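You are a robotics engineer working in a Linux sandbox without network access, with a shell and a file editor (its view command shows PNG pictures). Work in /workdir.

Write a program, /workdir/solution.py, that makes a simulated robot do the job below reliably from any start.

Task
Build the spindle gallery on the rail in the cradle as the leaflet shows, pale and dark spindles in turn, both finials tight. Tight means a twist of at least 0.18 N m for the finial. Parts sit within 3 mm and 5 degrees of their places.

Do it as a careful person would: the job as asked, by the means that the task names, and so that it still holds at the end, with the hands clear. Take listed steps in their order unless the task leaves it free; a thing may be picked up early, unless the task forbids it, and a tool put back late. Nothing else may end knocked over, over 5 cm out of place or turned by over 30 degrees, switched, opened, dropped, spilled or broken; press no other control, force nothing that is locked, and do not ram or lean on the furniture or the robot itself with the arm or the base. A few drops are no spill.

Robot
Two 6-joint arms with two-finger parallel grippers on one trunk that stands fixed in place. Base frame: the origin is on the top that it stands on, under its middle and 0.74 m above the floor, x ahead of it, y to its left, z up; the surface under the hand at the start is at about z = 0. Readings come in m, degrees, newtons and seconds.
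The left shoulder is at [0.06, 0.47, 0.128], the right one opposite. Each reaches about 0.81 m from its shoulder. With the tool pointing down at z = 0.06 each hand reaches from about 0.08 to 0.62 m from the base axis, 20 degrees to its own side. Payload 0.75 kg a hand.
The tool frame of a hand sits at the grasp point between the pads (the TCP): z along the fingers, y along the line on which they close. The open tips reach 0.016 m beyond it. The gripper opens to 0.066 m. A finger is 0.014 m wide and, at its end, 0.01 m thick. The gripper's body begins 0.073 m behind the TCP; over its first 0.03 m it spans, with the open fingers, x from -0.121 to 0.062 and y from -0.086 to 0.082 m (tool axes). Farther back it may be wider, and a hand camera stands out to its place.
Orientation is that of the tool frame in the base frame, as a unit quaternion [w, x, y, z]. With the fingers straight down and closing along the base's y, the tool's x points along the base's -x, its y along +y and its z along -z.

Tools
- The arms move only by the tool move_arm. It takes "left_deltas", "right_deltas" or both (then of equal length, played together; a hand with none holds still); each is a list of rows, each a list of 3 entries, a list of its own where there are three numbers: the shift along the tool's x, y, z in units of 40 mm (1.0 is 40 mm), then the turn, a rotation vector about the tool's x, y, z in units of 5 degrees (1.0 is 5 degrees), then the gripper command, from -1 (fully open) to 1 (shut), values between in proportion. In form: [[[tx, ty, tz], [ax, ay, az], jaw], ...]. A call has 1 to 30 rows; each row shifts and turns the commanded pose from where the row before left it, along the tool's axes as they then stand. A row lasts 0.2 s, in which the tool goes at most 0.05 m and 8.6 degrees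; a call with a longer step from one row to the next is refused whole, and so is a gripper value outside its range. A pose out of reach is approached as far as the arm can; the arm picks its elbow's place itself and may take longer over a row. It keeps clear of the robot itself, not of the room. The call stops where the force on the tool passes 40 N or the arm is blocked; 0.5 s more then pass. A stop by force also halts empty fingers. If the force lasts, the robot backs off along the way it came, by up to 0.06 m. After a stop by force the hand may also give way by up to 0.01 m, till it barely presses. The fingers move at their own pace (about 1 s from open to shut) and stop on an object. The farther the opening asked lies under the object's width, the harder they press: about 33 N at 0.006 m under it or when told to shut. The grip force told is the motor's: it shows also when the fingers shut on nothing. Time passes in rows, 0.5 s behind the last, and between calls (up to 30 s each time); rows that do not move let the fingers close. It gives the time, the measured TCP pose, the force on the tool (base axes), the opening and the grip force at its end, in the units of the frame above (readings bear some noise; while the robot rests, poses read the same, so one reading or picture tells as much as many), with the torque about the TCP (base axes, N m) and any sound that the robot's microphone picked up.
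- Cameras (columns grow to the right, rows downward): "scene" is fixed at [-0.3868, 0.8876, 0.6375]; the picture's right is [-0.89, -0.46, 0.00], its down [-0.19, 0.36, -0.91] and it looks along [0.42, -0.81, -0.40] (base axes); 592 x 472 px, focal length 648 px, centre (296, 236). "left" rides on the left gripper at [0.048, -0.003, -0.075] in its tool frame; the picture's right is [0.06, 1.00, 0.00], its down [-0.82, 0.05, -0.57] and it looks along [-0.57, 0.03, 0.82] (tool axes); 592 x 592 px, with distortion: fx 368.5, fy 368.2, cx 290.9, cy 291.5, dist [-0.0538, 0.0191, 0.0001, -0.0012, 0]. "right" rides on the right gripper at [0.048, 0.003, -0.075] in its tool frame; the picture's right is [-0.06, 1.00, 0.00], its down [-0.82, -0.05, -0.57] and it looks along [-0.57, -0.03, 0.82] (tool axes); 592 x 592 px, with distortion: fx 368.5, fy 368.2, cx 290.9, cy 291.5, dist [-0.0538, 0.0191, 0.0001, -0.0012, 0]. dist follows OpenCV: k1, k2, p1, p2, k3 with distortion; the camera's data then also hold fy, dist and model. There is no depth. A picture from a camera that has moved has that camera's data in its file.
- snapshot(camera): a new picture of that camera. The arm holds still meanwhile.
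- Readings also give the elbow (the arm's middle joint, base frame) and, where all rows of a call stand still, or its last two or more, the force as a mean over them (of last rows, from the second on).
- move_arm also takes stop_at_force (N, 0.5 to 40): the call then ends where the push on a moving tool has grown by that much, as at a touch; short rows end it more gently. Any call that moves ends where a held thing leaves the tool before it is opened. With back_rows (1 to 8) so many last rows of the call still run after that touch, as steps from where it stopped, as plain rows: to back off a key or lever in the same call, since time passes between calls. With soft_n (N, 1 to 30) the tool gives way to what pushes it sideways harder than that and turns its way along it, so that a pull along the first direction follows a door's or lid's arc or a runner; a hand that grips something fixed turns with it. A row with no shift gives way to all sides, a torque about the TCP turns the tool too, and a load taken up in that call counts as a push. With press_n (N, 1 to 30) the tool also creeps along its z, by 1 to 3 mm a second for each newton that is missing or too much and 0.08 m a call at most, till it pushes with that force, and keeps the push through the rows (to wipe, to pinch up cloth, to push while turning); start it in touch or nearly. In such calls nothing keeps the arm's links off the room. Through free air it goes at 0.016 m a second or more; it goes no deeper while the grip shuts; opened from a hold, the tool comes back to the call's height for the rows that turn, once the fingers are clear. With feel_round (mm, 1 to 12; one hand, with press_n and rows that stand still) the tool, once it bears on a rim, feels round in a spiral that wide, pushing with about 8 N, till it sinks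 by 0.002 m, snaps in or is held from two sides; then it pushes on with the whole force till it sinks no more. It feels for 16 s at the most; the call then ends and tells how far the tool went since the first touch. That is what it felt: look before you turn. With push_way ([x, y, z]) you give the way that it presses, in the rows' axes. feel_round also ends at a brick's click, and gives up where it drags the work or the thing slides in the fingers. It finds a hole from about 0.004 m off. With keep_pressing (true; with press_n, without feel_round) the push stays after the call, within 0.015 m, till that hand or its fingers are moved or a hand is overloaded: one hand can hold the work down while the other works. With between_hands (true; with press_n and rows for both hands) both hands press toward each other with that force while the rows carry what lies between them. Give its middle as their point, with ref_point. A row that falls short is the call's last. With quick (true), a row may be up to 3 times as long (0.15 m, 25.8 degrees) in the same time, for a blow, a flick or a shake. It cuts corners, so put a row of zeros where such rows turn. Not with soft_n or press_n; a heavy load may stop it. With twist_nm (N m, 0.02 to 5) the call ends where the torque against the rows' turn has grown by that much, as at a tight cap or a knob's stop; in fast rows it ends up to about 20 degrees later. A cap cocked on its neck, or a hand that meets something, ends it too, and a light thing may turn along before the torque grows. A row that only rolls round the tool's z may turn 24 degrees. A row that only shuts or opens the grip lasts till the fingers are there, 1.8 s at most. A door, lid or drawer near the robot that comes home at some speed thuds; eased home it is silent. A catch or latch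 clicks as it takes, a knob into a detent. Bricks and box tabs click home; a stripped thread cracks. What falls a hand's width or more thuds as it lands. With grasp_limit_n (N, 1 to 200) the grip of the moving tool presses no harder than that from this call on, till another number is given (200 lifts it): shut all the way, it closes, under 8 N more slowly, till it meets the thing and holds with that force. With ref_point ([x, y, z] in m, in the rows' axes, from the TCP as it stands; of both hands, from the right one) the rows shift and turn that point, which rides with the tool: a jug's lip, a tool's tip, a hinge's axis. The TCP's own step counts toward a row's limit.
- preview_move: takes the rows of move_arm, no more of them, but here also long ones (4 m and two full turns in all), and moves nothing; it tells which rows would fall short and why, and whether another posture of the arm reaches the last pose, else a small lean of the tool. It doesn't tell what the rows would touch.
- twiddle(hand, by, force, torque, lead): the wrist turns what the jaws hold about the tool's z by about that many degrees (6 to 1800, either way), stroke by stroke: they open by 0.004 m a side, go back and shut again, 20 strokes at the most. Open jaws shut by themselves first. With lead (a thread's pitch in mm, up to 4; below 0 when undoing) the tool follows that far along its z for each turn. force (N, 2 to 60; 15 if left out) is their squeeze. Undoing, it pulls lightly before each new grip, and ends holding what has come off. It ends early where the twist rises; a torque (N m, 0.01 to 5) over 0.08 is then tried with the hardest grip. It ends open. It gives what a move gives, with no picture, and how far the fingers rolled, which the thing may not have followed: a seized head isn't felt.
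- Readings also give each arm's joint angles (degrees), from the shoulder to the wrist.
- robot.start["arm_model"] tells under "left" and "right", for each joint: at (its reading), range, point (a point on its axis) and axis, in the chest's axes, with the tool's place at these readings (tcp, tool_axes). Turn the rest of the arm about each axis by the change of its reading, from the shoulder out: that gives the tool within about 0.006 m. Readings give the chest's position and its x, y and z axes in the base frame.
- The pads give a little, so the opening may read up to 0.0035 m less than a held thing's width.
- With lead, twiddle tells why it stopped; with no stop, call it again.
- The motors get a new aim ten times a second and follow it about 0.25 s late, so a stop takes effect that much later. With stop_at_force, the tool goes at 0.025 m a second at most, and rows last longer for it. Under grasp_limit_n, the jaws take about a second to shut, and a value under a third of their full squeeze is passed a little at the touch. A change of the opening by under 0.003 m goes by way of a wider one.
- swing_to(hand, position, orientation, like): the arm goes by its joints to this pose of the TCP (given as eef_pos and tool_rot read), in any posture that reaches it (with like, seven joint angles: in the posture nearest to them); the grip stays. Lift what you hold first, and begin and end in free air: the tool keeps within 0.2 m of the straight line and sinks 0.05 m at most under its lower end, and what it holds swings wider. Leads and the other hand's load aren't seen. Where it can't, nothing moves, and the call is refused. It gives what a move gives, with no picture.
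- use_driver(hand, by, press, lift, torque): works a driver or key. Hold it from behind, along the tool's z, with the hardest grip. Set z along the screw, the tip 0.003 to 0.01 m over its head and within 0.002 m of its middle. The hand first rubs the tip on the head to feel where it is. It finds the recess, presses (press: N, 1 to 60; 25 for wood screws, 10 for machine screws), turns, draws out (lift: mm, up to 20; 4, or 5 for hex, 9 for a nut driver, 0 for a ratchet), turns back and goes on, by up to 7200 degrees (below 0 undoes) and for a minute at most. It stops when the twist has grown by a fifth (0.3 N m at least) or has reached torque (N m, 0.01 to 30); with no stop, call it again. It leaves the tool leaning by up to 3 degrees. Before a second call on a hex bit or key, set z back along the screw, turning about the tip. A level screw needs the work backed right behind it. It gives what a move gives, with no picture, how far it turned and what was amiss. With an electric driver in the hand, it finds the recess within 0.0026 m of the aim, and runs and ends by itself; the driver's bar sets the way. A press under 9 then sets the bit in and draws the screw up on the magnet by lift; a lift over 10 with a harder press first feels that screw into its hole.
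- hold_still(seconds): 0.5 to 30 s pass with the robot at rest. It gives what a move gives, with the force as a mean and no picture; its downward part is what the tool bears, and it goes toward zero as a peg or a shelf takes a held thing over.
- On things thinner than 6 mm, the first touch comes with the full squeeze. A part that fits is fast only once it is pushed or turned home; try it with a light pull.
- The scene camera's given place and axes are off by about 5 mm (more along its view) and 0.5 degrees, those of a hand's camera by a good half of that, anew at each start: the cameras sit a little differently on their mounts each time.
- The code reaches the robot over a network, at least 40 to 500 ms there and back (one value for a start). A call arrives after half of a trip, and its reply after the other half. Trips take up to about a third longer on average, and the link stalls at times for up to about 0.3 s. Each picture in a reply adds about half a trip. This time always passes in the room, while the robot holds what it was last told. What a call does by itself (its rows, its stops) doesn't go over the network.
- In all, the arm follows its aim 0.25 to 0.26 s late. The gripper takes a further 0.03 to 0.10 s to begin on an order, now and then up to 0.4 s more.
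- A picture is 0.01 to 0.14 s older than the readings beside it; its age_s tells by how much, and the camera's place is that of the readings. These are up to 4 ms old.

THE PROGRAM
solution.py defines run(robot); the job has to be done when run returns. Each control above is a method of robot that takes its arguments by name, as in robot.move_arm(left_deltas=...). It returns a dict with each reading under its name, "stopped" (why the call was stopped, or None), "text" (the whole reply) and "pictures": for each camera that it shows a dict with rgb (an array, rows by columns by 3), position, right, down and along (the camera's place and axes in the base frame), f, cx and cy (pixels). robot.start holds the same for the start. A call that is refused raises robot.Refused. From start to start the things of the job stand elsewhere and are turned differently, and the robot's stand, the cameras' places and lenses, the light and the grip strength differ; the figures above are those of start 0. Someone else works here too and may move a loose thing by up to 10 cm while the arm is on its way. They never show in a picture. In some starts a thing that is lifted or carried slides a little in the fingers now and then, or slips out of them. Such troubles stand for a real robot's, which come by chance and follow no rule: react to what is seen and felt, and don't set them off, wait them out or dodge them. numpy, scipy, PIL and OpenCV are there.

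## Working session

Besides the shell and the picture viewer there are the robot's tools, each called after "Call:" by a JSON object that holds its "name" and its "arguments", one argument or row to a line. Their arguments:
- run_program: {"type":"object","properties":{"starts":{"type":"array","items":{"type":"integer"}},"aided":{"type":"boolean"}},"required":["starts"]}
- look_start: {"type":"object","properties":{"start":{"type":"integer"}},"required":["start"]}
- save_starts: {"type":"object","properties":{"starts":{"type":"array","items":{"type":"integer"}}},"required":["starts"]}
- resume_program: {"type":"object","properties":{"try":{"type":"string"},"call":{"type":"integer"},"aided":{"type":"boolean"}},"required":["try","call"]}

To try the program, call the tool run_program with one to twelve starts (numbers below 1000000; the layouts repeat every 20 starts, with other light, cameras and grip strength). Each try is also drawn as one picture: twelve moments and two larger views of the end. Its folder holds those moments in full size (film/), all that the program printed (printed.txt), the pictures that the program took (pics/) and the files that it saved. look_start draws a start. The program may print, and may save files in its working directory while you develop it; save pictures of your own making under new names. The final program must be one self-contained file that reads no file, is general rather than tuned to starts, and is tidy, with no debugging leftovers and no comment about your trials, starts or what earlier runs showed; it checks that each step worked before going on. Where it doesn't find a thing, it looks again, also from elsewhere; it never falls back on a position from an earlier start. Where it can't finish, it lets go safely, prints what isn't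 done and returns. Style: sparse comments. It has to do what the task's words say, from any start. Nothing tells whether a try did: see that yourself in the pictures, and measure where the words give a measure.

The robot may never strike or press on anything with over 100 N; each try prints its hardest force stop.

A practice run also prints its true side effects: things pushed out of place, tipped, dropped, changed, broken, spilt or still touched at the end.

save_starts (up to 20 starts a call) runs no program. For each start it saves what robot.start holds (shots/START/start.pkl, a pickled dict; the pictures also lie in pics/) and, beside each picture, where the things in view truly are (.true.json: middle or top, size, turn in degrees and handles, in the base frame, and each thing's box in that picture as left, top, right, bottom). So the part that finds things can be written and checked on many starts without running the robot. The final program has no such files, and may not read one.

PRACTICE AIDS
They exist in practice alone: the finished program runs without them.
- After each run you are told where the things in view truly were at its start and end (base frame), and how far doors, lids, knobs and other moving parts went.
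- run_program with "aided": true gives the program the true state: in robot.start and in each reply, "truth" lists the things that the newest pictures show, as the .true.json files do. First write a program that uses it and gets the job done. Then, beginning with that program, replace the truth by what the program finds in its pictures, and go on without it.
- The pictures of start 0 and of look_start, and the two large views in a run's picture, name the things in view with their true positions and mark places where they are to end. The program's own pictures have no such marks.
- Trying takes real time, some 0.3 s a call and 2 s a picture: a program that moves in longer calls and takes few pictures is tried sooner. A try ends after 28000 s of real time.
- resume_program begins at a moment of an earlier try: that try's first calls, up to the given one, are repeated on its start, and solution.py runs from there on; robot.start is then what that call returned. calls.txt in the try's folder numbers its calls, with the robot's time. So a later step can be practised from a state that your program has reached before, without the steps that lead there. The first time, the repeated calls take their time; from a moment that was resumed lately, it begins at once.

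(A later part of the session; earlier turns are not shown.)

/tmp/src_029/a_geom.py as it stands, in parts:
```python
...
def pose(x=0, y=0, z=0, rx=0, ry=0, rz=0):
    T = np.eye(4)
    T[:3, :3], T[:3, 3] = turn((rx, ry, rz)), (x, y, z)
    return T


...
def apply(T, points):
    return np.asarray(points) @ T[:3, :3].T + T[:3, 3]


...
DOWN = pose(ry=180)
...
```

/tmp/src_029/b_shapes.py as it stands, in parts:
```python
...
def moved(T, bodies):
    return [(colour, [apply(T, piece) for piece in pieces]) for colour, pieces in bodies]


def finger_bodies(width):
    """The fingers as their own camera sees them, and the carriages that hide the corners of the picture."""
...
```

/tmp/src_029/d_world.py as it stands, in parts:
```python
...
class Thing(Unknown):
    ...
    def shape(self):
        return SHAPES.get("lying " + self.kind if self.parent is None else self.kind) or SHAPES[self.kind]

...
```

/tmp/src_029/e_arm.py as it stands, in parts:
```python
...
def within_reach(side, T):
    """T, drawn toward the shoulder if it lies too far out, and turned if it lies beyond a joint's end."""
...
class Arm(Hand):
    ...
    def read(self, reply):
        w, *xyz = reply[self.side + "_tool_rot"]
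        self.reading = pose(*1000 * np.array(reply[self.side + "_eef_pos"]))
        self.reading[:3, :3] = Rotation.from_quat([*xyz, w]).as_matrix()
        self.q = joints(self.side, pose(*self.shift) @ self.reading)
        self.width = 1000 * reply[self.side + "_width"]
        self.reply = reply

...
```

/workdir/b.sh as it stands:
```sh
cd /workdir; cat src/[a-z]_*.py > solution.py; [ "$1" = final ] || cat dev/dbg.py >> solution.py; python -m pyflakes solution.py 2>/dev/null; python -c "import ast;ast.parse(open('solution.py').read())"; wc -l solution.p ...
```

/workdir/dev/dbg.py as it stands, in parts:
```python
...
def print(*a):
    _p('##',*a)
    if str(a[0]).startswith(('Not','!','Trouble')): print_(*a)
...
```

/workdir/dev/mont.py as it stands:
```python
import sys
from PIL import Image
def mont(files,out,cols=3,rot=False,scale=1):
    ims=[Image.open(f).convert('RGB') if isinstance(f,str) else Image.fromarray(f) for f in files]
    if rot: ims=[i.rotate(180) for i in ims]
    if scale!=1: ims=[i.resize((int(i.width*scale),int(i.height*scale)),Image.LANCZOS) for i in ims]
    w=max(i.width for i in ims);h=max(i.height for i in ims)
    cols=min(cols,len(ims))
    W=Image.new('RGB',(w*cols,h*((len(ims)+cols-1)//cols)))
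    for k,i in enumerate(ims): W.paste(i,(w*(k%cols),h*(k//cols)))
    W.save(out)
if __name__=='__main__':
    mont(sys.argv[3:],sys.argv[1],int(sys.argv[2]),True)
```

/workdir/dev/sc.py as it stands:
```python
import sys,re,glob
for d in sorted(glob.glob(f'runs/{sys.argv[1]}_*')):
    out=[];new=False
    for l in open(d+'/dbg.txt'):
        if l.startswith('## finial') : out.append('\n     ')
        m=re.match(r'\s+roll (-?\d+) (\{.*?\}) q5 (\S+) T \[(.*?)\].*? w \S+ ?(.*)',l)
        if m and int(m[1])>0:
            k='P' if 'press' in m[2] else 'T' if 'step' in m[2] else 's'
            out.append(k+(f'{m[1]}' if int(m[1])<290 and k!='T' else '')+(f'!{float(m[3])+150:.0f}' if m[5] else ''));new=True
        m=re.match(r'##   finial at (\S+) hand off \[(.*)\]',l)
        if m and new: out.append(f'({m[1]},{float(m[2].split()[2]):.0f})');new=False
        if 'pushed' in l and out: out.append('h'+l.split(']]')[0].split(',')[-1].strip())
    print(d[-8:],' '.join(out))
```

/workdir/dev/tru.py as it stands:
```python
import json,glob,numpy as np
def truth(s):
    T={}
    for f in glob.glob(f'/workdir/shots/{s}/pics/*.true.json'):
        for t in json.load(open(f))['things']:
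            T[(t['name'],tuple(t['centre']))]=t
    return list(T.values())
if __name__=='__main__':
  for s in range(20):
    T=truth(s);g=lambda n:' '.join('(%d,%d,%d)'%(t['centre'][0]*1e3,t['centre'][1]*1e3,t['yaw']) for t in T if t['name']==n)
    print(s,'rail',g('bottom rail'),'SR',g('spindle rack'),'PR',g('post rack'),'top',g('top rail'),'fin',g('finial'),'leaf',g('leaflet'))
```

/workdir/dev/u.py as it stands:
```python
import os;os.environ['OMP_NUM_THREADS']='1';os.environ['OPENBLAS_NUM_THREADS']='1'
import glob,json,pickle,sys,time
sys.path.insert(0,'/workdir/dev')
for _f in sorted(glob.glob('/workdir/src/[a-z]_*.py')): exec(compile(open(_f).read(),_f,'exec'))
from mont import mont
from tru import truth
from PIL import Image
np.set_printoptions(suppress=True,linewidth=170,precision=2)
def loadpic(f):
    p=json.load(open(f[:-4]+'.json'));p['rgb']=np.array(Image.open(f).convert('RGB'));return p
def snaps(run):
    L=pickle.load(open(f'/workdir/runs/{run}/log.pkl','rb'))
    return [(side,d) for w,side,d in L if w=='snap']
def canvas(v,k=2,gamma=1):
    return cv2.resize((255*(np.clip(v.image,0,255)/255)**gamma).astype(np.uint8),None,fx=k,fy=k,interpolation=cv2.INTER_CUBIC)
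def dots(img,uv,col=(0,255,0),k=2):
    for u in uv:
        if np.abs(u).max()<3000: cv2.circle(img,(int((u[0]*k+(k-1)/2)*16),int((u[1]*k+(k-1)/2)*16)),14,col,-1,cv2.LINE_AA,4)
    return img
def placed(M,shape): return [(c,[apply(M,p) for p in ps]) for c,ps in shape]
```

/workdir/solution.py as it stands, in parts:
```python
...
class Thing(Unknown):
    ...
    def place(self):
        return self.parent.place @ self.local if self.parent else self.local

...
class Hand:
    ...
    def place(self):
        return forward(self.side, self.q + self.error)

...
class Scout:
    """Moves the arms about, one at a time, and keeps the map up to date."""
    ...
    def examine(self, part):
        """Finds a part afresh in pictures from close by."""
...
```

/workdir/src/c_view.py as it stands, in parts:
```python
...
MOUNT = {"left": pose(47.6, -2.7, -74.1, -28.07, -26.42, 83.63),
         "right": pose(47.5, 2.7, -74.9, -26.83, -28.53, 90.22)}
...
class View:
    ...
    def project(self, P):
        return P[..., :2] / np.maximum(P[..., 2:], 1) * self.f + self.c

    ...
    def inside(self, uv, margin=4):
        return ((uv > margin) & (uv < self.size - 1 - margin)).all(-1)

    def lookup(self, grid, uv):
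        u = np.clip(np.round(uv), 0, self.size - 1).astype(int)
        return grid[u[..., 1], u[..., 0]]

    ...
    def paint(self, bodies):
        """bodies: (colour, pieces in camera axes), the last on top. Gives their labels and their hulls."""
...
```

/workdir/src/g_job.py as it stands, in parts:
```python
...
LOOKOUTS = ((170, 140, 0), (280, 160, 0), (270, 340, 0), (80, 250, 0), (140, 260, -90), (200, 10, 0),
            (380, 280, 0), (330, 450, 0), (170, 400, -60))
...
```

```bash
cd /workdir; cat > /tmp/t3.py <<'EOF'
exec(open('/workdir/dev/u.py').read())
xs=np.arange(-80,601,20);ys=np.arange(60,-561,-20)
G=np.array([[(x,y,18) for y in ys] for x in xs[::-1]],float);cnt=np.zeros(G.shape[:2],int)
pic=loadpic('/workdir/start0/pics/000_right.png')
for side in ('right','left'):
  sign=1 if side=='left' else -1
  for x,y,yaw in LOOKOUTS:
    v=View(side,pic);T=within_reach(side,pose(x,sign*y,300,rz=sign*yaw)@DOWN);C=T@MOUNT[side]
    hid=v.paint([(None,[p for _,ps in moved(inv(MOUNT[side]),finger_bodies(66)) for p in ps])])[0]>0
    hid=cv2.dilate(hid.astype(np.uint8),np.ones((21,21)))>0
    P=apply(inv(C),G);uv=v.project(P)
    cnt+=v.inside(uv,18)&(P[...,2]>30)&~v.lookup(hid,uv)&(norm(P,axis=-1)<520)
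print('     y=60 ... -560')
for x,r in zip(xs[::-1],cnt): print('%4d '%x+''.join('.' if c==0 else str(min(c,9)) for c in r))
EOF
python /tmp/t3.py; cat /tmp/mix.txt | cut -c1-330
```

```text
     y=60 ... -560
 600 .......1111222221123332221111111
 580 111.1111111222333333333332211111
 560 111.1111111133333334433322222111
 540 111.1111111123333333333322222111
 520 22322222111123333333333222222111
 500 34333433333322333332233222221112
 480 55424555543344444332233223232222
 460 54445455554444354432233334422222
 440 54344455545454565432233334432221
 420 54343455545565566443233344332221
 400 53323466544667777644333345433211
 380 64424467765767788654455455333311
 360 65444566667777788775555565434322
 340 55444566577777888777555664444332
 320 55545554466566786667665654443333
 300 55666553566677777777555533333332
 280 67666765777788876665556543333332
 260 78887877777788877676555332222211
 240 78888867777888777766554322222111
 220 6666666665566667776655332222211.
 200 6678766665566655544433211111..1.
 180 7788777755566555544333211121111.
 160 777877765555545544433322222111..
 140 667876644444444444433322221111..
 120 44433443333333333443322221111...
 100 33323332222222223332222221111...
  80 3332333222222223333222221111....
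  60 3322333222222233333222211111....
  40 232223222222233333322221111.....
  20 1222221.....222222322211111.....
   0 .12211.....1222222211...........
 -20 ............122222211...........
 -40 ...........111111111............
 -60 ...........11111111.............
 -80 ...........11111111.............
```

```bash
cd /workdir; sh b.sh; cat >> solution.py <<'EOF'
_find=Scout.find
def find(self,t):
    _find(self,t)
    if t.kind=='finial':
        p=t.place[:3,3];n=len(self.views);r=self.examine(t)
        print('! examine',p.round(),r,len(self.views)-n,t.place[:3,3].round() if r else '')
        if not r: _find(self,t)
Scout.find=find
EOF
```

```text
1660 solution.py
```

Call:
{"name": "run_program", "arguments": {
  "starts": [161,163,167,168,169,170,173,179,186,191,192,195]
}}

```text
start 161: the program ran to its end; ended at 1059 s after 537 calls; force stops 0; side effects: none; picture: runs/030_start161/film.png
truly, at the start (base frame, m): top rail middle [0.319, -0.037, 0.008], turned -91.0 degrees; pale spindle middle [0.202, 0.267, 0.047], turned -57.0 degrees; dark spindle middle [0.242, 0.207, 0.047], turned -57.0 degrees; pale spindle middle [0.222, 0.237, 0.047], turned -57.0 degrees; dark spindle middle [0.261, 0.177, 0.047], turned -57.0 degrees; pale spindle middle [0.289, 0.238, 0.047], turned -57.0 degrees; dark spindle middle [0.249, 0.298, 0.047], turned -57.0 degrees; pale spindle middle [0.269, 0.268, 0.047], turned -57.0 degrees; corner post middle [0.266, -0.328, 0.054], turned -94.0 degrees; corner post middle [0.261, -0.397, 0.054], turned -94.0 degrees; finial middle [0.352, -0.261, 0.018], turned -21.0 degrees; finial middle [0.38, -0.338, 0.018], turned 8.0 degrees; leaflet middle [0.492, -0.085, 0.133], turned -92.0 degrees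; spindle rack middle [0.255, 0.237, 0.01], turned -57.0 degrees; bottom rail middle [0.24, -0.088, 0.018], turned -90.0 degrees; post rack middle [0.263, -0.363, 0.01], turned -94.0 degrees
truly, at the end (base frame, m): top rail middle [0.24, -0.087, 0.091], turned -90.0 degrees; pale spindle middle [0.24, -0.178, 0.055], turned -104.0 degrees; dark spindle middle [0.24, -0.088, 0.055], turned -90.0 degrees; pale spindle middle [0.24, -0.118, 0.055], turned -89.0 degrees; dark spindle middle [0.24, -0.028, 0.055], turned -89.0 degrees; pale spindle middle [0.24, 0.002, 0.055], turned -89.0 degrees; dark spindle middle [0.24, -0.148, 0.055], turned -76.0 degrees; pale spindle middle [0.24, -0.058, 0.055], turned -75.0 degrees; corner post middle [0.241, -0.216, 0.062], turned -2.0 degrees; corner post middle [0.24, 0.041, 0.062], turned -2.0 degrees; finial middle [0.241, -0.216, 0.117], turned -150.0 degrees; finial middle [0.24, 0.041, 0.117], turned -172.0 degrees; post rack middle [0.262, -0.364, 0.01], turned -94.0 degrees; spindle rack middle [0.254, 0.239, 0.01], turned -57.0 degrees; guide disc middle [0.31, -0.818, 0.006], turned -90.0 degrees
! examine [ 377. -337.   18.] True 2 [ 380. -336.   18.]
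! examine [ 350. -257.   18.] True 2 [ 350. -259.   18.]
real 1363 cpu 170 looks 191

start 163: the program ran to its end; ended at 986 s after 581 calls; force stops 0; side effects: none; picture: runs/030_start163/film.png
truly, at the start (base frame, m): top rail middle [0.365, -0.194, 0.008], turned -92.0 degrees; pale spindle middle [0.314, 0.264, 0.047], turned -91.0 degrees; dark spindle middle [0.312, 0.192, 0.047], turned -91.0 degrees; pale spindle middle [0.313, 0.228, 0.047], turned -91.0 degrees; dark spindle middle [0.312, 0.156, 0.047], turned -91.0 degrees; pale spindle middle [0.368, 0.19, 0.047], turned -91.0 degrees; dark spindle middle [0.37, 0.262, 0.047], turned -91.0 degrees; pale spindle middle [0.369, 0.226, 0.047], turned -91.0 degrees; corner post middle [0.288, -0.353, 0.054], turned -116.0 degrees; corner post middle [0.257, -0.416, 0.054], turned -116.0 degrees; finial middle [0.153, -0.108, 0.018], turned -19.0 degrees; finial middle [0.5, -0.363, 0.018], turned 175.0 degrees; leaflet middle [0.523, 0.041, 0.133], turned -86.0 degrees; spindle rack middle [0.341, 0.209, 0.01], turned -91.0 degrees; bottom rail middle [0.29, -0.088, 0.018], turned -90.0 degrees; post rack middle [0.272, -0.384, 0.01], turned -116.0 degrees
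truly, at the end (base frame, m): top rail middle [0.29, -0.088, 0.091], turned -90.0 degrees; pale spindle middle [0.29, -0.178, 0.055], turned -77.0 degrees; dark spindle middle [0.29, -0.088, 0.055], turned -149.0 degrees; pale spindle middle [0.29, -0.118, 0.055], turned -89.0 degrees; dark spindle middle [0.29, -0.148, 0.055], turned -90.0 degrees; pale spindle middle [0.29, -0.058, 0.055], turned -88.0 degrees; dark spindle middle [0.29, -0.028, 0.055], turned -134.0 degrees; pale spindle middle [0.29, 0.002, 0.055], turned -89.0 degrees; corner post middle [0.29, 0.04, 0.062], turned -92.0 degrees; corner post middle [0.291, -0.216, 0.062], turned -2.0 degrees; finial middle [0.29, 0.04, 0.117], turned -61.0 degrees; finial middle [0.291, -0.216, 0.117], turned -136.0 degrees; post rack middle [0.271, -0.385, 0.01], turned -116.0 degrees; spindle rack middle [0.338, 0.211, 0.01], turned -90.0 degrees
! examine [ 150. -110.   18.] True 2 [ 149. -110.   18.]
! examine [ 500. -367.   18.] True 2 [ 497. -363.   18.]
! retry pale -4 [[7.8, -0.7, 10.1]]
! shifted 206 finial  0.78 [0.1 0.3 0.1 0.5 0.2 0. ]
real 1389 cpu 187 looks 213

start 167: the program ran to its end; ended at 885 s after 607 calls; force stops 0; side effects: none; picture: runs/030_start167/film.png
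truly, at the start (base frame, m): top rail middle [0.38, 0.059, 0.008], turned -93.0 degrees; pale spindle middle [0.239, 0.402, 0.047], turned -89.0 degrees; dark spindle middle [0.24, 0.33, 0.047], turned -89.0 degrees; pale spindle middle [0.239, 0.366, 0.047], turned -89.0 degrees; dark spindle middle [0.24, 0.294, 0.047], turned -89.0 degrees; pale spindle middle [0.296, 0.331, 0.047], turned -89.0 degrees; dark spindle middle [0.295, 0.403, 0.047], turned -89.0 degrees; pale spindle middle [0.295, 0.367, 0.047], turned -89.0 degrees; corner post middle [0.252, -0.218, 0.054], turned -124.0 degrees; corner post middle [0.213, -0.276, 0.054], turned -124.0 degrees; finial middle [0.274, -0.39, 0.018], turned -53.0 degrees; bottom rail middle [0.29, 0.012, 0.018], turned -90.0 degrees; leaflet middle [0.538, -0.065, 0.133], turned -85.0 degrees; post rack middle [0.232, -0.247, 0.01], turned -124.0 degrees; spindle rack middle [0.267, 0.348, 0.01], turned -89.0 degrees
truly, at the end (base frame, m): top rail middle [0.29, 0.012, 0.091], turned -90.0 degrees; pale spindle middle [0.29, -0.078, 0.055], turned -123.0 degrees; dark spindle middle [0.29, 0.072, 0.055], turned -135.0 degrees; pale spindle middle [0.29, 0.042, 0.055], turned -60.0 degrees; dark spindle middle [0.29, 0.012, 0.055], turned -89.0 degrees; pale spindle middle [0.29, -0.018, 0.055], turned -59.0 degrees; dark spindle middle [0.29, -0.048, 0.055], turned -166.0 degrees; pale spindle middle [0.29, 0.102, 0.055], turned -90.0 degrees; corner post middle [0.29, 0.14, 0.062], turned -2.0 degrees; corner post middle [0.29, -0.116, 0.062], turned -92.0 degrees; finial middle [0.291, -0.116, 0.117], turned -7.0 degrees; finial middle [0.29, 0.14, 0.117], turned -99.0 degrees; spindle rack middle [0.262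, 0.35, 0.01], turned -90.0 degrees; post rack middle [0.231, -0.245, 0.01], turned -126.0 degrees; guide disc middle [0.36, -0.718, 0.006], turned -90.0 degrees; rubber drum middle [0.36, -0.818, 0.025], turned -90.0 degrees
! examine [ 131. -340.   18.] True 2 [ 130. -337.   18.]
! examine [ 278. -389.   18.] True 2 [ 282. -387.   18.]
! shifted 26 post held 0.85 [-0.6 -0.1  0.6 -0.3  3.5 -0.1]
! shifted 27 post  0.79 [ 0.2  0.1 -0.5  0.1  2.3 -0. ]
! retry finial -4 [[1.1, -1.6, 8.5]]
! retry finial -4 [[0.6, -2.6, 8.8]]
! retry finial -4 [[5.5, 0.5, 8.6]]
! shifted 199 finial  0.75 [-0.3  0.6 -0.7  0.5  0.1  0. ]
! shifted 205 finial  0.73 [-0.1  0.4 -0.3  0.4  0.1 -0. ]
real 1380 cpu 192 looks 212

start 168: the program ran to its end; ended at 1129 s after 566 calls; force stops 0; side effects: none; picture: runs/030_start168/film.png
truly, at the start (base frame, m): top rail middle [0.375, -0.046, 0.008], turned -86.0 degrees; pale spindle middle [0.283, 0.3, 0.047], turned -88.0 degrees; dark spindle middle [0.285, 0.228, 0.047], turned -88.0 degrees; pale spindle middle [0.284, 0.264, 0.047], turned -88.0 degrees; dark spindle middle [0.286, 0.192, 0.047], turned -88.0 degrees; pale spindle middle [0.341, 0.23, 0.047], turned -88.0 degrees; dark spindle middle [0.339, 0.302, 0.047], turned -88.0 degrees; pale spindle middle [0.34, 0.266, 0.047], turned -88.0 degrees; corner post middle [0.237, -0.296, 0.054], turned -87.0 degrees; corner post middle [0.241, -0.366, 0.054], turned -87.0 degrees; finial middle [0.523, -0.223, 0.018], turned -44.0 degrees; finial middle [0.069, -0.137, 0.018], turned 175.0 degrees; bottom rail middle [0.29, -0.038, 0.018], turned -90.0 degrees; spindle rack middle [0.312, 0.247, 0.01], turned -88.0 degrees; leaflet middle [0.526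, 0.069, 0.133], turned -89.0 degrees; post rack middle [0.239, -0.331, 0.01], turned -87.0 degrees
truly, at the end (base frame, m): top rail middle [0.29, -0.037, 0.091], turned -90.0 degrees; pale spindle middle [0.29, -0.127, 0.055], turned -89.0 degrees; dark spindle middle [0.29, 0.023, 0.055], turned -135.0 degrees; pale spindle middle [0.29, -0.067, 0.055], turned -92.0 degrees; dark spindle middle [0.29, -0.037, 0.055], turned -90.0 degrees; pale spindle middle [0.29, 0.053, 0.055], turned -147.0 degrees; dark spindle middle [0.29, -0.097, 0.055], turned -179.0 degrees; pale spindle middle [0.29, -0.007, 0.055], turned -75.0 degrees; corner post middle [0.29, -0.165, 0.062], turned -2.0 degrees; corner post middle [0.29, 0.091, 0.062], turned -2.0 degrees; finial middle [0.29, 0.091, 0.117], turned 52.0 degrees; finial middle [0.29, -0.165, 0.117], turned 143.0 degrees; post rack middle [0.238, -0.331, 0.01], turned -87.0 degrees; spindle rack middle [0.308, 0.249, 0.01], turned -86.0 degrees; guide disc middle [0.36, -0.768, 0.006], turned -90.0 degrees
! examine [ 522. -228.   18.] True 2 [ 526. -232.   18.]
! examine [  66. -138.   18.] True 2 [  67. -136.   18.]
! shifted 20 post held 0.74 [-0.5  0.  -2.7 -0.1  1.4  0.1]
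! shifted 127 top rail held 0.87 [ 0.6  0.   0.2 -0.1 -3.8 -0.1]
! retry top rail 19 [[2.2, -0.7, 8.8], [1.6, -1.1, 25.6]]
! shifted 137 top rail held 0.86 [-0.3  0.   0.2 -0.1 -3.4 -0.1]
! retry top rail 19 [[2.1, -0.4, 12.4], [1.8, -0.7, 25.5]]
! shifted 203 finial  0.71 [-0.2  0.3 -0.2  0.3  0.2  0. ]
real 1505 cpu 202 looks 210

start 169: the program ran to its end; ended at 997 s after 490 calls; force stops 0; side effects: none; picture: runs/030_start169/film.png
truly, at the start (base frame, m): top rail middle [0.123, 0.194, 0.008], turned 68.0 degrees; pale spindle middle [0.323, 0.327, 0.047], turned -93.0 degrees; dark spindle middle [0.319, 0.255, 0.047], turned -93.0 degrees; pale spindle middle [0.321, 0.291, 0.047], turned -93.0 degrees; dark spindle middle [0.317, 0.219, 0.047], turned -93.0 degrees; pale spindle middle [0.375, 0.252, 0.047], turned -93.0 degrees; dark spindle middle [0.379, 0.324, 0.047], turned -93.0 degrees; pale spindle middle [0.377, 0.288, 0.047], turned -93.0 degrees; corner post middle [0.393, -0.205, 0.054], turned -87.0 degrees; corner post middle [0.397, -0.275, 0.054], turned -87.0 degrees; finial middle [0.191, -0.207, 0.018], turned 64.0 degrees; finial middle [0.192, -0.083, 0.018], turned 42.0 degrees; bottom rail middle [0.29, 0.012, 0.018], turned -90.0 degrees; leaflet middle [0.529, 0.064, 0.133], turned -86.0 degrees; spindle rack middle [0.348, 0.272, 0.01], turned -93.0 degrees; post rack middle [0.395, -0.24, 0.01], turned -87.0 degrees
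truly, at the end (base frame, m): top rail middle [0.29, 0.012, 0.091], turned 90.0 degrees; pale spindle middle [0.29, -0.078, 0.055], turned -123.0 degrees; dark spindle middle [0.29, 0.072, 0.055], turned -135.0 degrees; pale spindle middle [0.29, 0.042, 0.055], turned -60.0 degrees; dark spindle middle [0.29, 0.012, 0.055], turned -90.0 degrees; pale spindle middle [0.29, -0.018, 0.055], turned -34.0 degrees; dark spindle middle [0.29, -0.048, 0.055], turned -166.0 degrees; pale spindle middle [0.29, 0.102, 0.055], turned -90.0 degrees; corner post middle [0.29, 0.14, 0.062], turned -2.0 degrees; corner post middle [0.29, -0.116, 0.062], turned -2.0 degrees; finial middle [0.29, 0.14, 0.117], turned 98.0 degrees; spindle rack middle [0.344, 0.271, 0.01], turned -93.0 degrees; post rack middle [0.394, -0.241, 0.01], turned -87.0 degrees; guide disc middle [0.36, -0.718, 0.006], turned -90.0 degrees
! examine [ 185. -208.   18.] True 2 [ 186. -206.   18.]
! examine [188. -81.  18.] True 2 [189. -81.  18.]
! shifted 22 post held 0.89 [ 0.3 -0.   0.2  0.2  1.8  0.1]
! shifted 23 post  0.92 [ 0.2  0.  -0.7  0.   1.7 -0. ]
! shifted 169 finial  0.7 [-0.   0.1 -0.2  0.3  0.   0. ]
! shifted 171 finial  0.73 [-0.2  0.5 -0.6  0.4  0.1 -0. ]
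real 1325 cpu 165 looks 180

start 170: the program ran to its end; ended at 1171 s after 729 calls; force stops 0; side effects: none; picture: runs/030_start170/film.png
truly, at the start (base frame, m): top rail middle [0.444, 0.064, 0.008], turned 91.0 degrees; pale spindle middle [0.323, 0.252, 0.047], turned -85.0 degrees; dark spindle middle [0.329, 0.181, 0.047], turned -85.0 degrees; pale spindle middle [0.326, 0.217, 0.047], turned -85.0 degrees; dark spindle middle [0.332, 0.145, 0.047], turned -85.0 degrees; pale spindle middle [0.385, 0.186, 0.047], turned -85.0 degrees; dark spindle middle [0.378, 0.257, 0.047], turned -85.0 degrees; pale spindle middle [0.382, 0.222, 0.047], turned -85.0 degrees; corner post middle [0.341, -0.375, 0.054], turned -106.0 degrees; corner post middle [0.321, -0.442, 0.054], turned -106.0 degrees; finial middle [0.242, -0.081, 0.018], turned -104.0 degrees; finial middle [0.174, -0.188, 0.018], turned 144.0 degrees; spindle rack middle [0.355, 0.201, 0.01], turned -85.0 degrees; bottom rail middle [0.34, -0.088, 0.018], turned -90.0 degrees; leaflet middle [0.589, -0.114, 0.133], turned -90.0 degrees; post rack middle [0.331, -0.409, 0.01], turned -106.0 degrees
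truly, at the end (base frame, m): top rail middle [0.34, -0.088, 0.091], turned 90.0 degrees; pale spindle middle [0.34, -0.177, 0.055], turned -78.0 degrees; dark spindle middle [0.34, -0.087, 0.055], turned -89.0 degrees; pale spindle middle [0.34, -0.117, 0.055], turned -76.0 degrees; dark spindle middle [0.34, -0.027, 0.055], turned -120.0 degrees; pale spindle middle [0.34, -0.057, 0.055], turned 104.0 degrees; dark spindle middle [0.34, -0.147, 0.055], turned -136.0 degrees; pale spindle middle [0.34, 0.003, 0.055], turned -90.0 degrees; corner post middle [0.34, -0.215, 0.062], turned -90.0 degrees; corner post middle [0.34, 0.041, 0.062], turned -2.0 degrees; finial middle [0.34, 0.041, 0.117], turned -163.0 degrees; finial middle [0.34, -0.215, 0.117], turned 112.0 degrees; post rack middle [0.327, -0.417, 0.01], turned -105.0 degrees; spindle rack middle [0.353, 0.203, 0.01], turned -84.0 degrees
! examine [239. -78.  18.] True 2 [243. -76.  18.]
! examine [ 174. -189.   18.] True 2 [ 176. -181.   18.]
! shifted 72 pale held 0.7 [-1.2  0.5  2.5  1.5 -1.5 -0. ]
! shifted 99 dark held 0.84 [-2.5 -0.1  3.4 -0.2 -3.2 -0. ]
! retry top rail 19 [[2.8, 0.4, 24.6], [2.8, 0.4, 26.6]]
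! shifted 195 finial  0.65 [-0.6  1.7 -1.4  0.3  0.2 -0. ]
! shifted 196 finial  0.82 [-0.4  0.9 -0.7  0.1  0.3 -0. ]
Trouble: the finial does not come tight
real 1688 cpu 253 looks 251

start 173: the program ran to its end; ended at 1077 s after 660 calls; force stops 0; side effects: none; picture: runs/030_start173/film.png
truly, at the start (base frame, m): top rail middle [0.38, -0.009, 0.008], turned -90.0 degrees; pale spindle middle [0.129, 0.278, 0.047], turned -78.0 degrees; dark spindle middle [0.144, 0.208, 0.047], turned -78.0 degrees; pale spindle middle [0.137, 0.243, 0.047], turned -78.0 degrees; dark spindle middle [0.152, 0.173, 0.047], turned -78.0 degrees; pale spindle middle [0.199, 0.22, 0.047], turned -78.0 degrees; dark spindle middle [0.184, 0.29, 0.047], turned -78.0 degrees; pale spindle middle [0.192, 0.255, 0.047], turned -78.0 degrees; corner post middle [0.373, -0.292, 0.054], turned -108.0 degrees; corner post middle [0.352, -0.358, 0.054], turned -108.0 degrees; finial middle [0.146, -0.283, 0.018], turned 40.0 degrees; bottom rail middle [0.29, -0.038, 0.018], turned -90.0 degrees; leaflet middle [0.546, -0.014, 0.133], turned -85.0 degrees; spindle rack middle [0.168, 0.231, 0.01], turned -78.0 degrees; post rack middle [0.362, -0.325, 0.01], turned -108.0 degrees
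truly, at the end (base frame, m): top rail middle [0.29, -0.037, 0.091], turned -90.0 degrees; pale spindle middle [0.29, -0.127, 0.055], turned -107.0 degrees; dark spindle middle [0.29, 0.023, 0.055], turned -90.0 degrees; pale spindle middle [0.29, -0.067, 0.055], turned -75.0 degrees; dark spindle middle [0.29, -0.037, 0.055], turned -90.0 degrees; pale spindle middle [0.29, 0.053, 0.055], turned -150.0 degrees; dark spindle middle [0.29, -0.097, 0.055], turned -90.0 degrees; pale spindle middle [0.29, -0.007, 0.055], turned -165.0 degrees; corner post middle [0.29, -0.165, 0.062], turned -92.0 degrees; corner post middle [0.29, 0.09, 0.062], turned -2.0 degrees; finial middle [0.291, -0.165, 0.117], turned 43.0 degrees; finial middle [0.29, 0.09, 0.117], turned -164.0 degrees; post rack middle [0.361, -0.326, 0.01], turned -107.0 degrees; spindle rack middle [0.164, 0.237, 0.01], turned -78.0 degrees; guide disc middle [0.36, -0.768, 0.006], turned -90.0 degrees
! examine [ 90. -97.  18.] True 2 [ 92. -94.  18.]
! examine [ 138. -285.   18.] True 2 [ 139. -282.   18.]
! shifted 59 pale held 0.6 [-3.2  0.3  7.   0.6 -6.   0. ]
! retry pale -4 [[0.3, -0.5, 7.6]]
! retry pale -4 [[0.3, -0.5, 7.6]]
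! retry pale -4 [[0.3, -0.5, 7.7]]
! retry pale -4 [[0.3, 0.0, 7.9]]
! retry pale -4 [[0.3, -0.8, 7.4]]
! retry pale -4 [[0.3, -0.5, 7.8]]
! retry pale -4 [[3.2, -3.4, 17.3]]
! retry pale -4 [[0.3, -0.4, 7.5]]
Trouble: the pale does not go into its seat
! shifted 113 pale held 0.88 [ 2.  -0.2 -5.7  0.4  4.   0. ]
! shifted 119 pale held 0.89 [ 0.2 -0.1  0.9  0.3 -1.3  0. ]
! shifted 173 top rail held 0.93 [ 1.4  0.   2.  -0.   1.1 -0.1]
! shifted 177 top rail held 0.67 [ 0.4  0.3  4.7 -0.1  0.5 -0.2]
! retry top rail 19 [[2.3, 0.2, 25.1], [2.3, -0.3, 24.1]]
! shifted 178 top rail held 0.87 [-2.4 -0.6 -7.6  0.1 -4.2  0.3]
! retry top rail 19 [[3.4, -0.9, 27.0], [3.4, -2.3, 25.8]]
! shifted 190 top rail held 0.89 [ 0.3  0.2  1.3 -0.   0.6 -0.1]
real 1632 cpu 239 looks 249

start 179: the program ran to its end; ended at 923 s after 556 calls; force stops 0; side effects: none; picture: runs/030_start179/film.png
truly, at the start (base frame, m): top rail middle [0.426, 0.015, 0.008], turned -94.0 degrees; pale spindle middle [0.401, 0.374, 0.047], turned -94.0 degrees; dark spindle middle [0.396, 0.302, 0.047], turned -94.0 degrees; pale spindle middle [0.398, 0.338, 0.047], turned -94.0 degrees; dark spindle middle [0.393, 0.266, 0.047], turned -94.0 degrees; pale spindle middle [0.452, 0.298, 0.047], turned -94.0 degrees; dark spindle middle [0.457, 0.37, 0.047], turned -94.0 degrees; pale spindle middle [0.454, 0.334, 0.047], turned -94.0 degrees; corner post middle [0.331, -0.281, 0.054], turned -95.0 degrees; corner post middle [0.325, -0.351, 0.054], turned -95.0 degrees; finial middle [0.215, -0.114, 0.018], turned 122.0 degrees; finial middle [0.272, -0.145, 0.018], turned 3.0 degrees; bottom rail middle [0.34, 0.012, 0.018], turned -90.0 degrees; leaflet middle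 [0.587, 0.0, 0.133], turned -86.0 degrees; spindle rack middle [0.425, 0.318, 0.01], turned -94.0 degrees; post rack middle [0.328, -0.316, 0.01], turned -95.0 degrees
truly, at the end (base frame, m): top rail middle [0.341, 0.012, 0.091], turned -90.0 degrees; pale spindle middle [0.34, -0.077, 0.055], turned -103.0 degrees; dark spindle middle [0.34, 0.073, 0.055], turned -150.0 degrees; pale spindle middle [0.34, -0.017, 0.055], turned -76.0 degrees; dark spindle middle [0.34, 0.013, 0.055], turned -90.0 degrees; pale spindle middle [0.34, 0.103, 0.055], turned -166.0 degrees; dark spindle middle [0.34, -0.047, 0.055], turned -165.0 degrees; pale spindle middle [0.34, 0.043, 0.055], turned -59.0 degrees; corner post middle [0.34, 0.14, 0.062], turned 88.0 degrees; corner post middle [0.341, -0.115, 0.062], turned -2.0 degrees; finial middle [0.34, 0.14, 0.117], turned 105.0 degrees; finial middle [0.341, -0.115, 0.117], turned 80.0 degrees; post rack middle [0.327, -0.316, 0.01], turned -94.0 degrees; spindle rack middle [0.423, 0.319, 0.01], turned -95.0 degrees; guide disc middle [0.41, -0.718, 0.006], turned -90.0 degrees; rubber drum middle [0.41, -0.818, 0.025], turned -90.0 degrees
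! examine [ 214. -115.   18.] True 2 [ 215. -114.   18.]
! examine [ 272. -146.   18.] True 2 [ 272. -146.   18.]
! retry dark -4 [[0.1, 3.3, 8.5]]
! retry top rail 19 [[3.0, 2.2, 26.9], [3.0, 3.5, 26.1]]
! shifted 196 finial  0.76 [-0.2  0.7 -0.3  0.5  0.2 -0. ]
! shifted 198 finial  0.78 [-0.3  0.7 -0.3  0.4  0.2  0. ]
real 1389 cpu 181 looks 207

start 186: the program ran to its end; ended at 998 s after 612 calls; force stops 0; side effects: none; picture: runs/030_start186/film.png
truly, at the start (base frame, m): top rail middle [0.292, -0.083, 0.008], turned -106.0 degrees; pale spindle middle [0.06, 0.341, 0.047], turned -98.0 degrees; dark spindle middle [0.05, 0.269, 0.047], turned -98.0 degrees; pale spindle middle [0.055, 0.305, 0.047], turned -98.0 degrees; dark spindle middle [0.045, 0.234, 0.047], turned -98.0 degrees; pale spindle middle [0.105, 0.262, 0.047], turned -98.0 degrees; dark spindle middle [0.115, 0.333, 0.047], turned -98.0 degrees; pale spindle middle [0.11, 0.297, 0.047], turned -98.0 degrees; corner post middle [0.181, -0.276, 0.054], turned -85.0 degrees; corner post middle [0.187, -0.346, 0.054], turned -85.0 degrees; finial middle [0.02, -0.287, 0.018], turned 35.0 degrees; finial middle [0.284, -0.465, 0.018], turned 27.0 degrees; leaflet middle [0.462, -0.062, 0.133], turned -89.0 degrees; bottom rail middle [0.19, -0.038, 0.018], turned -90.0 degrees; post rack middle [0.184, -0.311, 0.01], turned -85.0 degrees; spindle rack middle [0.08, 0.283, 0.01], turned -98.0 degrees
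truly, at the end (base frame, m): top rail middle [0.19, -0.037, 0.091], turned -90.0 degrees; pale spindle middle [0.19, 0.053, 0.055], turned -104.0 degrees; dark spindle middle [0.19, -0.097, 0.055], turned -103.0 degrees; pale spindle middle [0.19, -0.067, 0.055], turned -88.0 degrees; dark spindle middle [0.19, 0.023, 0.055], turned -90.0 degrees; pale spindle middle [0.19, -0.127, 0.055], turned -90.0 degrees; dark spindle middle [0.19, -0.037, 0.055], turned -121.0 degrees; pale spindle middle [0.19, -0.007, 0.055], turned -75.0 degrees; corner post middle [0.19, 0.091, 0.062], turned -91.0 degrees; corner post middle [0.19, -0.166, 0.062], turned -2.0 degrees; finial middle [0.19, -0.166, 0.117], turned -2.0 degrees; finial middle [0.19, 0.091, 0.117], turned 100.0 degrees; post rack middle [0.182, -0.312, 0.01], turned -84.0 degrees; spindle rack middle [0.087, 0.285, 0.01], turned -98.0 degrees
! examine [ 287. -467.   18.] True 2 [ 290. -469.   18.]
! examine [  21. -287.   18.] True 2 [  19. -285.   18.]
real 1366 cpu 179 looks 189

start 191: the program ran to its end; ended at 1077 s after 575 calls; force stops 0; side effects: none; picture: runs/030_start191/film.png
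truly, at the start (base frame, m): top rail middle [0.298, -0.012, 0.008], turned -95.0 degrees; pale spindle middle [0.048, 0.228, 0.047], turned -94.0 degrees; dark spindle middle [0.043, 0.156, 0.047], turned -94.0 degrees; pale spindle middle [0.045, 0.192, 0.047], turned -94.0 degrees; dark spindle middle [0.04, 0.12, 0.047], turned -94.0 degrees; pale spindle middle [0.099, 0.153, 0.047], turned -94.0 degrees; dark spindle middle [0.104, 0.224, 0.047], turned -94.0 degrees; pale spindle middle [0.101, 0.189, 0.047], turned -94.0 degrees; corner post middle [0.212, -0.324, 0.054], turned -119.0 degrees; corner post middle [0.178, -0.385, 0.054], turned -119.0 degrees; finial middle [0.329, -0.338, 0.018], turned -167.0 degrees; finial middle [0.002, -0.321, 0.018], turned -34.0 degrees; leaflet middle [0.442, -0.054, 0.133], turned -92.0 degrees; bottom rail middle [0.19, -0.088, 0.018], turned -90.0 degrees; post rack middle [0.195, -0.354, 0.01], turned -119.0 degrees; spindle rack middle [0.072, 0.172, 0.01], turned -94.0 degrees
truly, at the end (base frame, m): top rail middle [0.19, -0.087, 0.091], turned -90.0 degrees; pale spindle middle [0.19, -0.117, 0.055], turned -89.0 degrees; dark spindle middle [0.19, -0.087, 0.055], turned -105.0 degrees; pale spindle middle [0.19, -0.057, 0.055], turned -90.0 degrees; dark spindle middle [0.189, -0.027, 0.055], turned -166.0 degrees; pale spindle middle [0.19, -0.177, 0.055], turned 91.0 degrees; dark spindle middle [0.19, -0.147, 0.055], turned -134.0 degrees; pale spindle middle [0.19, 0.003, 0.055], turned -90.0 degrees; corner post middle [0.19, 0.041, 0.062], turned -92.0 degrees; corner post middle [0.19, -0.216, 0.062], turned -92.0 degrees; finial middle [0.19, -0.216, 0.117], turned -101.0 degrees; finial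 middle [0.19, 0.041, 0.117], turned -70.0 degrees; post rack middle [0.194, -0.355, 0.01], turned -119.0 degrees
! examine [ 323. -341.   18.] True 2 [ 328. -336.   18.]
! examine [  -1. -321.   18.] True 2 [  -3. -317.   18.]
! retry pale -4 [[1.9, 2.8, 10.0]]
! retry finial -4 [[2.4, 0.7, 8.6]]
! retry finial -4 [[1.5, 0.9, 8.8]]
real 1476 cpu 208 looks 212

start 192: the program ran to its end; ended at 958 s after 609 calls; force stops 0; side effects: none; picture: runs/030_start192/film.png
truly, at the start (base frame, m): top rail middle [0.143, -0.133, 0.008], turned -96.0 degrees; pale spindle middle [0.129, 0.277, 0.047], turned -61.0 degrees; dark spindle middle [0.164, 0.214, 0.047], turned -61.0 degrees; pale spindle middle [0.146, 0.245, 0.047], turned -61.0 degrees; dark spindle middle [0.181, 0.182, 0.047], turned -61.0 degrees; pale spindle middle [0.213, 0.241, 0.047], turned -61.0 degrees; dark spindle middle [0.178, 0.304, 0.047], turned -61.0 degrees; pale spindle middle [0.195, 0.272, 0.047], turned -61.0 degrees; corner post middle [0.211, -0.357, 0.054], turned -97.0 degrees; corner post middle [0.202, -0.427, 0.054], turned -97.0 degrees; finial middle [0.329, -0.442, 0.018], turned -61.0 degrees; finial middle [0.466, -0.286, 0.018], turned 124.0 degrees; leaflet middle [0.437, -0.03, 0.133], turned -84.0 degrees; bottom rail middle [0.24, -0.088, 0.018], turned -90.0 degrees; post rack middle [0.206, -0.392, 0.01], turned -97.0 degrees; spindle rack middle [0.18, 0.243, 0.01], turned -61.0 degrees
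truly, at the end (base frame, m): top rail middle [0.24, -0.087, 0.091], turned -90.0 degrees; pale spindle middle [0.24, -0.178, 0.055], turned -89.0 degrees; dark spindle middle [0.24, -0.088, 0.055], turned -76.0 degrees; pale spindle middle [0.24, -0.117, 0.055], turned -89.0 degrees; dark spindle middle [0.24, -0.028, 0.055], turned -90.0 degrees; pale spindle middle [0.24, 0.003, 0.055], turned 90.0 degrees; dark spindle middle [0.24, -0.148, 0.055], turned -101.0 degrees; pale spindle middle [0.24, -0.058, 0.055], turned -104.0 degrees; corner post middle [0.24, -0.216, 0.062], turned -2.0 degrees; corner post middle [0.24, 0.041, 0.062], turned -1.0 degrees; finial middle [0.24, 0.041, 0.117], turned -34.0 degrees; finial middle [0.24, -0.216, 0.117], turned 86.0 degrees; post rack middle [0.206, -0.394, 0.01], turned -97.0 degrees; spindle rack middle [0.179, 0.245, 0.01], turned -61.0 degrees
! examine [ 325. -444.   18.] True 2 [ 330. -445.   18.]
! examine [ 473. -284.   18.] True 2 [ 468. -285.   18.]
! shifted 79 pale held 0.86 [ 0.6  0.1  0.4  0.2 -1.8  0. ]
! shifted 128 top rail held 0.9 [-0.1 -0.   0.2  0.  -2.8 -0.1]
! retry top rail 19 [[2.2, 0.2, 14.0], [1.9, -0.5, 25.7]]
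real 1399 cpu 192 looks 208

start 195: the program ran to its end; ended at 1666 s after 750 calls; force stops 0; side effects: none; picture: runs/030_start195/film.png
truly, at the start (base frame, m): top rail middle [0.129, -0.033, 0.008], turned -85.0 degrees; pale spindle middle [0.063, 0.29, 0.047], turned -56.0 degrees; dark spindle middle [0.103, 0.23, 0.047], turned -56.0 degrees; pale spindle middle [0.083, 0.26, 0.047], turned -56.0 degrees; dark spindle middle [0.123, 0.2, 0.047], turned -56.0 degrees; pale spindle middle [0.149, 0.261, 0.047], turned -56.0 degrees; dark spindle middle [0.109, 0.321, 0.047], turned -56.0 degrees; pale spindle middle [0.129, 0.291, 0.047], turned -56.0 degrees; corner post middle [0.19, -0.282, 0.054], turned -79.0 degrees; corner post middle [0.204, -0.351, 0.054], turned -79.0 degrees; finial middle [0.362, -0.04, 0.018], turned 172.0 degrees; finial middle [0.004, -0.304, 0.018], turned 172.0 degrees; leaflet middle [0.506, 0.074, 0.133], turned -91.0 degrees; bottom rail middle [0.24, -0.038, 0.018], turned -90.0 degrees; spindle rack middle [0.116, 0.261, 0.01], turned -56.0 degrees; post rack middle [0.197, -0.317, 0.01], turned -79.0 degrees
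truly, at the end (base frame, m): top rail middle [0.24, -0.038, 0.091], turned -90.0 degrees; pale spindle middle [0.24, -0.128, 0.055], turned -59.0 degrees; dark spindle middle [0.24, -0.098, 0.055], turned -76.0 degrees; pale spindle middle [0.24, -0.068, 0.055], turned -90.0 degrees; dark spindle middle [0.24, 0.022, 0.055], turned -59.0 degrees; pale spindle middle [0.24, 0.052, 0.055], turned -90.0 degrees; dark spindle middle [0.24, -0.038, 0.055], turned -76.0 degrees; pale spindle middle [0.24, -0.008, 0.055], turned -75.0 degrees; corner post middle [0.24, -0.166, 0.062], turned 0.0 degrees; corner post middle [0.24, 0.09, 0.062], turned -2.0 degrees; finial middle [0.24, 0.09, 0.117], turned 126.0 degrees; finial middle [-0.066, -0.369, 0.018], turned 179.0 degrees; post rack middle [0.197, -0.317, 0.01], turned -78.0 degrees; spindle rack middle [0.114, 0.264, 0.01], turned -55.0 degrees; guide disc middle [0.31, -0.768, 0.006], turned -90.0 degrees
! examine [359. -40.  18.] True 2 [360. -36.  18.]
! examine [   4. -308.   18.] True 2 [  -0. -302.   18.]
! shifted 19 post held 0.84 [-0.3 -0.  -3.2 -0.   1.1  0.2]
Trouble: the finial is not where it was
Trouble: the finial is nowhere to be seen
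Trouble: the finial is nowhere to be seen
Trouble: the finial is nowhere to be seen
Trouble: the finial is nowhere to be seen
Trouble: the finial is nowhere to be seen
Trouble: the finial is nowhere to be seen
Not done: finial
real 1957 cpu 446 looks 275
```

```bash
cd /workdir; cat /tmp/mix.txt | cut -c1-300; python dev/sc.py 030 2>&1 | grep -A3 "start169\|start170" | cut -c1-700; grep -n "Trouble" -B7 runs/030_start195/dbg.txt | head -12 | cut -c1-170; echo; grep -n "shifted 59" -B22 -A12 runs/030_start173/dbg.txt | cut -c1-215
```

```text
n 300
start169 
      h4.3 P113 (4.68,2) s (4.39,2) s (3.61,3) s (2.87,2) s (2.01,2) s (1.21,2) s (0.16,4) s!265 (-0.41,2) T!16 
      h3.8 P186 (4.68,3) s (4.04,3) s (2.78,3) s (1.71,3) s (1.33,3) s (0.54,3) s (-0.59,2) s!189 (-0.88,1) T!23
start170 
      
      h3.9 P178 (3.68,4) s (2.42,1) s (1.78,3) s (1.1,2) s (0.39,3) s (-0.31,4) s (-1.27,3) s!205 (-1.91,1) T!16 
      h4.4 P167 (3.07,2) s (2.3,4) s (1.23,4) s!297 (0.38,2) T (0.15,-0) T (0.05,2) T (0.15,1) T (0.05,2) T (-0.13,0) T (-0.23,2) T (-0.29,2) T (-0.44,1) T (-0.35,1) T (-0.53,2) T (-0.59,1) T (-0.73,2) T (-1.01,2) T (-1.11,2) T (-1.04,2) T (-1.16,2) T (-1.44,1) T (-1.43,1) T (-1.52,3) T (-1.63,1) T (-1.67,2) s!156 (-2.23,1) T!26
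827-   send r 1  -> [  -1.6 -300.4  143.7] F [-0.4, -0.3, 2.1] w 48.2 
828-look 160 right t 814.5 at [  -1.6 -300.5  143.8] w 48.2
829-   fit 160 finial  1.0 [1. 1.] 59 step [-0.63  0.69 -1.16  0.06  0.35 -0.14] sd [0.24 0.11 0.92 0.4  0.44 1.28]
830-   send r 7  -> [  -0.5 -300.5   66.2] F [0.1, 0.0, 3.3] w 48.2 
831-look 161 right t 817.6 at [  -0.1 -301.2   65.4] w 48.2
832-   fit 161 finial  0.0 [0. 0.] 71 step [-0.  0. -0.  0.  0.  0.] sd [3.42 1.9  1.44 0.38 0.61 1.48]
833-   fit 161 finial  0.0 [0. 0.] 71 step [-0.  0.  0.  0.  0. -0.] sd [10.4  10.13  1.45  0.38  0.61  6.03]
834:## Trouble: the finial is not where it was
--
939-   fit 169 finial  0.3 [0.3  0.33] 57 step [-1.44 -7.84 -4.27 -0.92 -0.21  0.39] sd [1.36 0.78 2.22 0.42 0.55 0.62]
940-locate finial False
941-   send l 6  -> [331.1 450.4 298.4] F [-3.1, 0.2, -3.3] w 66.1 

302-   fit 54 pale  0.87 [0.87 0.88] 128 step [ 0.49  0.11 -0.82  0.66 -0.42 -0.01] sd [0.2  0.04 0.32 0.11 0.21 0.33]
303-##   confirm pale [ 0.3  0.1 -0.6  0.5 -0.4  0. ]
304-## pale left 0.4 lean 0 [30.  0. 55.]
305-   send l 15  -> [185.6 250.9 145.3] F [1.7, -5.7, 0.3] w 23.7 
306-   send l 1  -> [185.5 251.2 145.1] F [-0.6, 1.5, -1.9] w 29.5 
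307-look 55 left t 268.6 at [184.4 250.  146. ] w 29.5
308-   fit 55 spindle rack  0.96 [0.96 0.93] 290 step [-1.94 -0.19 -0.24  0.19  0.12 -0.89] sd [0.14 0.09 0.26 0.12 0.13 0.09]
309-   send l 5  -> [186.3 254.7  95.2] F [-0.9, -1.7, 3.0] w 29.5 
310-look 56 left t 271.1 at [186.3 254.8  95.1] w 29.5
311-   fit 56 spindle rack  0.99 [0.99 0.98] 287 step [ 0.05  0.24 -0.25  0.02 -0.05 -0.03] sd [0.11 0.07 0.13 0.07 0.1  0.08]
312-   send l 2  -> [184.9 254.1  71.8] F [0.4, -0.6, 3.2] w 29.5 
313-look 57 left t 272.9 at [185.  254.1  71.5] w 29.5
314-   fit 57 spindle rack  1.0 [1. 1.] 322 step [-0.13  0.07 -0.35  0.    0.01  0.  ] sd [0.1  0.06 0.1  0.05 0.08 0.06]
315-   send l 1  -> [185.3 254.   59.2] F [0.8, -0.6, 3.4] w 29.5 
316-look 58 left t 274.4 at [185.5 253.6  59.2] w 29.5
317-   fit 58 spindle rack  1.0 [1.   0.99] 350 step [ 0.39  0.03  0.09 -0.   -0.1  -0.01] sd [0.09 0.06 0.08 0.05 0.07 0.06]
318-   send l 1 {'grasp_limit_n': 200} -> [185.2 254.2  58.2] F [-0.1, 0.4, 7.1] w 12.5 
319-   send l 3  -> [184.4 254.5  73. ] F [-0.1, 0.5, -5.1] w 12.5 
320-   send l 3  -> [183.7 254.6 106. ] F [0.3, 1.1, -4.3] w 12.4 
321-look 59 left t 278.9 at [183.8 254.3 106.4] w 12.4
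322-   fit 59 pale held 0.49 [0.49 0.4 ] 61 step [ 0.59  1.72  0.38 -0.42 -0.46 -0.  ] sd [0.53 0.15 0.9  0.25 1.02 0.14] local [  0.84   1.71 -10.81  -0.62  -0.8    0.26]
323-   fit 59 pale held 0.6 [0.6 0.7] 73 step [-3.23  0.3   7.01  0.64 -5.98  0.01] sd [0.35 0.13 0.4  0.28 0.76 0.5 ] local [-3.01  0.3  -4.21  0.44 -6.32  0.27]
324:## ! shifted 59 pale held 0.6 [-3.2  0.3  7.   0.6 -6.   0. ]
325-   send l 24  -> [288.4  -9.1  89.4] F [1.4, -3.1, 2.5] w 12.4 
326-look 60 left t 286.2 at [288.3  -9.6  89.1] w 12.4
327-   fit 60 pale held 0.67 [0.67 0.75] 113 step [-0.83 -0.23  0.03 -0.52  1.67 -0.02] sd [0.13 0.05 0.27 0.1  0.18 0.5 ] local [-3.82  0.07 -4.28 -0.06 -4.66  0.23]
328-   fit 60 pale held 0.67 [0.67 0.75] 110 step [-0.99 -0.24  0.35 -0.54  1.54 -0.01] sd [0.17 0.05 0.35 0.11 0.22 0.5 ] local [-4.03  0.06 -3.98 -0.09 -4.78  0.24]
329-   fit 60 rail  0.89 [0.89 0.92] 473 step [-0.66  0.62  0.13  0.46 -0.05  0.15] sd [0.16 0.08 0.28 0.09 0.13 0.06]
330-##   sight [[-2.6, -1.7, 30.1]]
331-   send l 2  -> [289.9  -7.3  75.4] F [-2.9, 6.3, -1.1] w 12.5 
332-look 61 left t 288.8 at [290.2  -7.5  75.3] w 12.5
333-   fit 61 pale held 0.64 [0.64 0.7 ] 113 step [-0.1  -0.01 -0.03 -0.07 -0.09  0.01] sd [0.12 0.05 0.24 0.09 0.17 0.5 ] local [-3.9   0.07 -4.32 -0.14 -4.74  0.24]
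334-   fit 61 pale held 0.66 [0.66 0.73] 112 step [-0.16 -0.04  0.05 -0.09 -0.17  0.01] sd [0.17 0.05 0.35 0.11 0.22 0.5 ] local [-3.98  0.04 -4.25 -0.17 -4.81  0.24]
335-   fit 61 rail  0.88 [0.88 0.91] 443 step [-0.09 -0.05 -0.12  0.08 -0.11 -0.03] sd [0.13 0.07 0.21 0.1  0.13 0.05]
336-##   sight [[0.3, 0.2, 16.3]]
```

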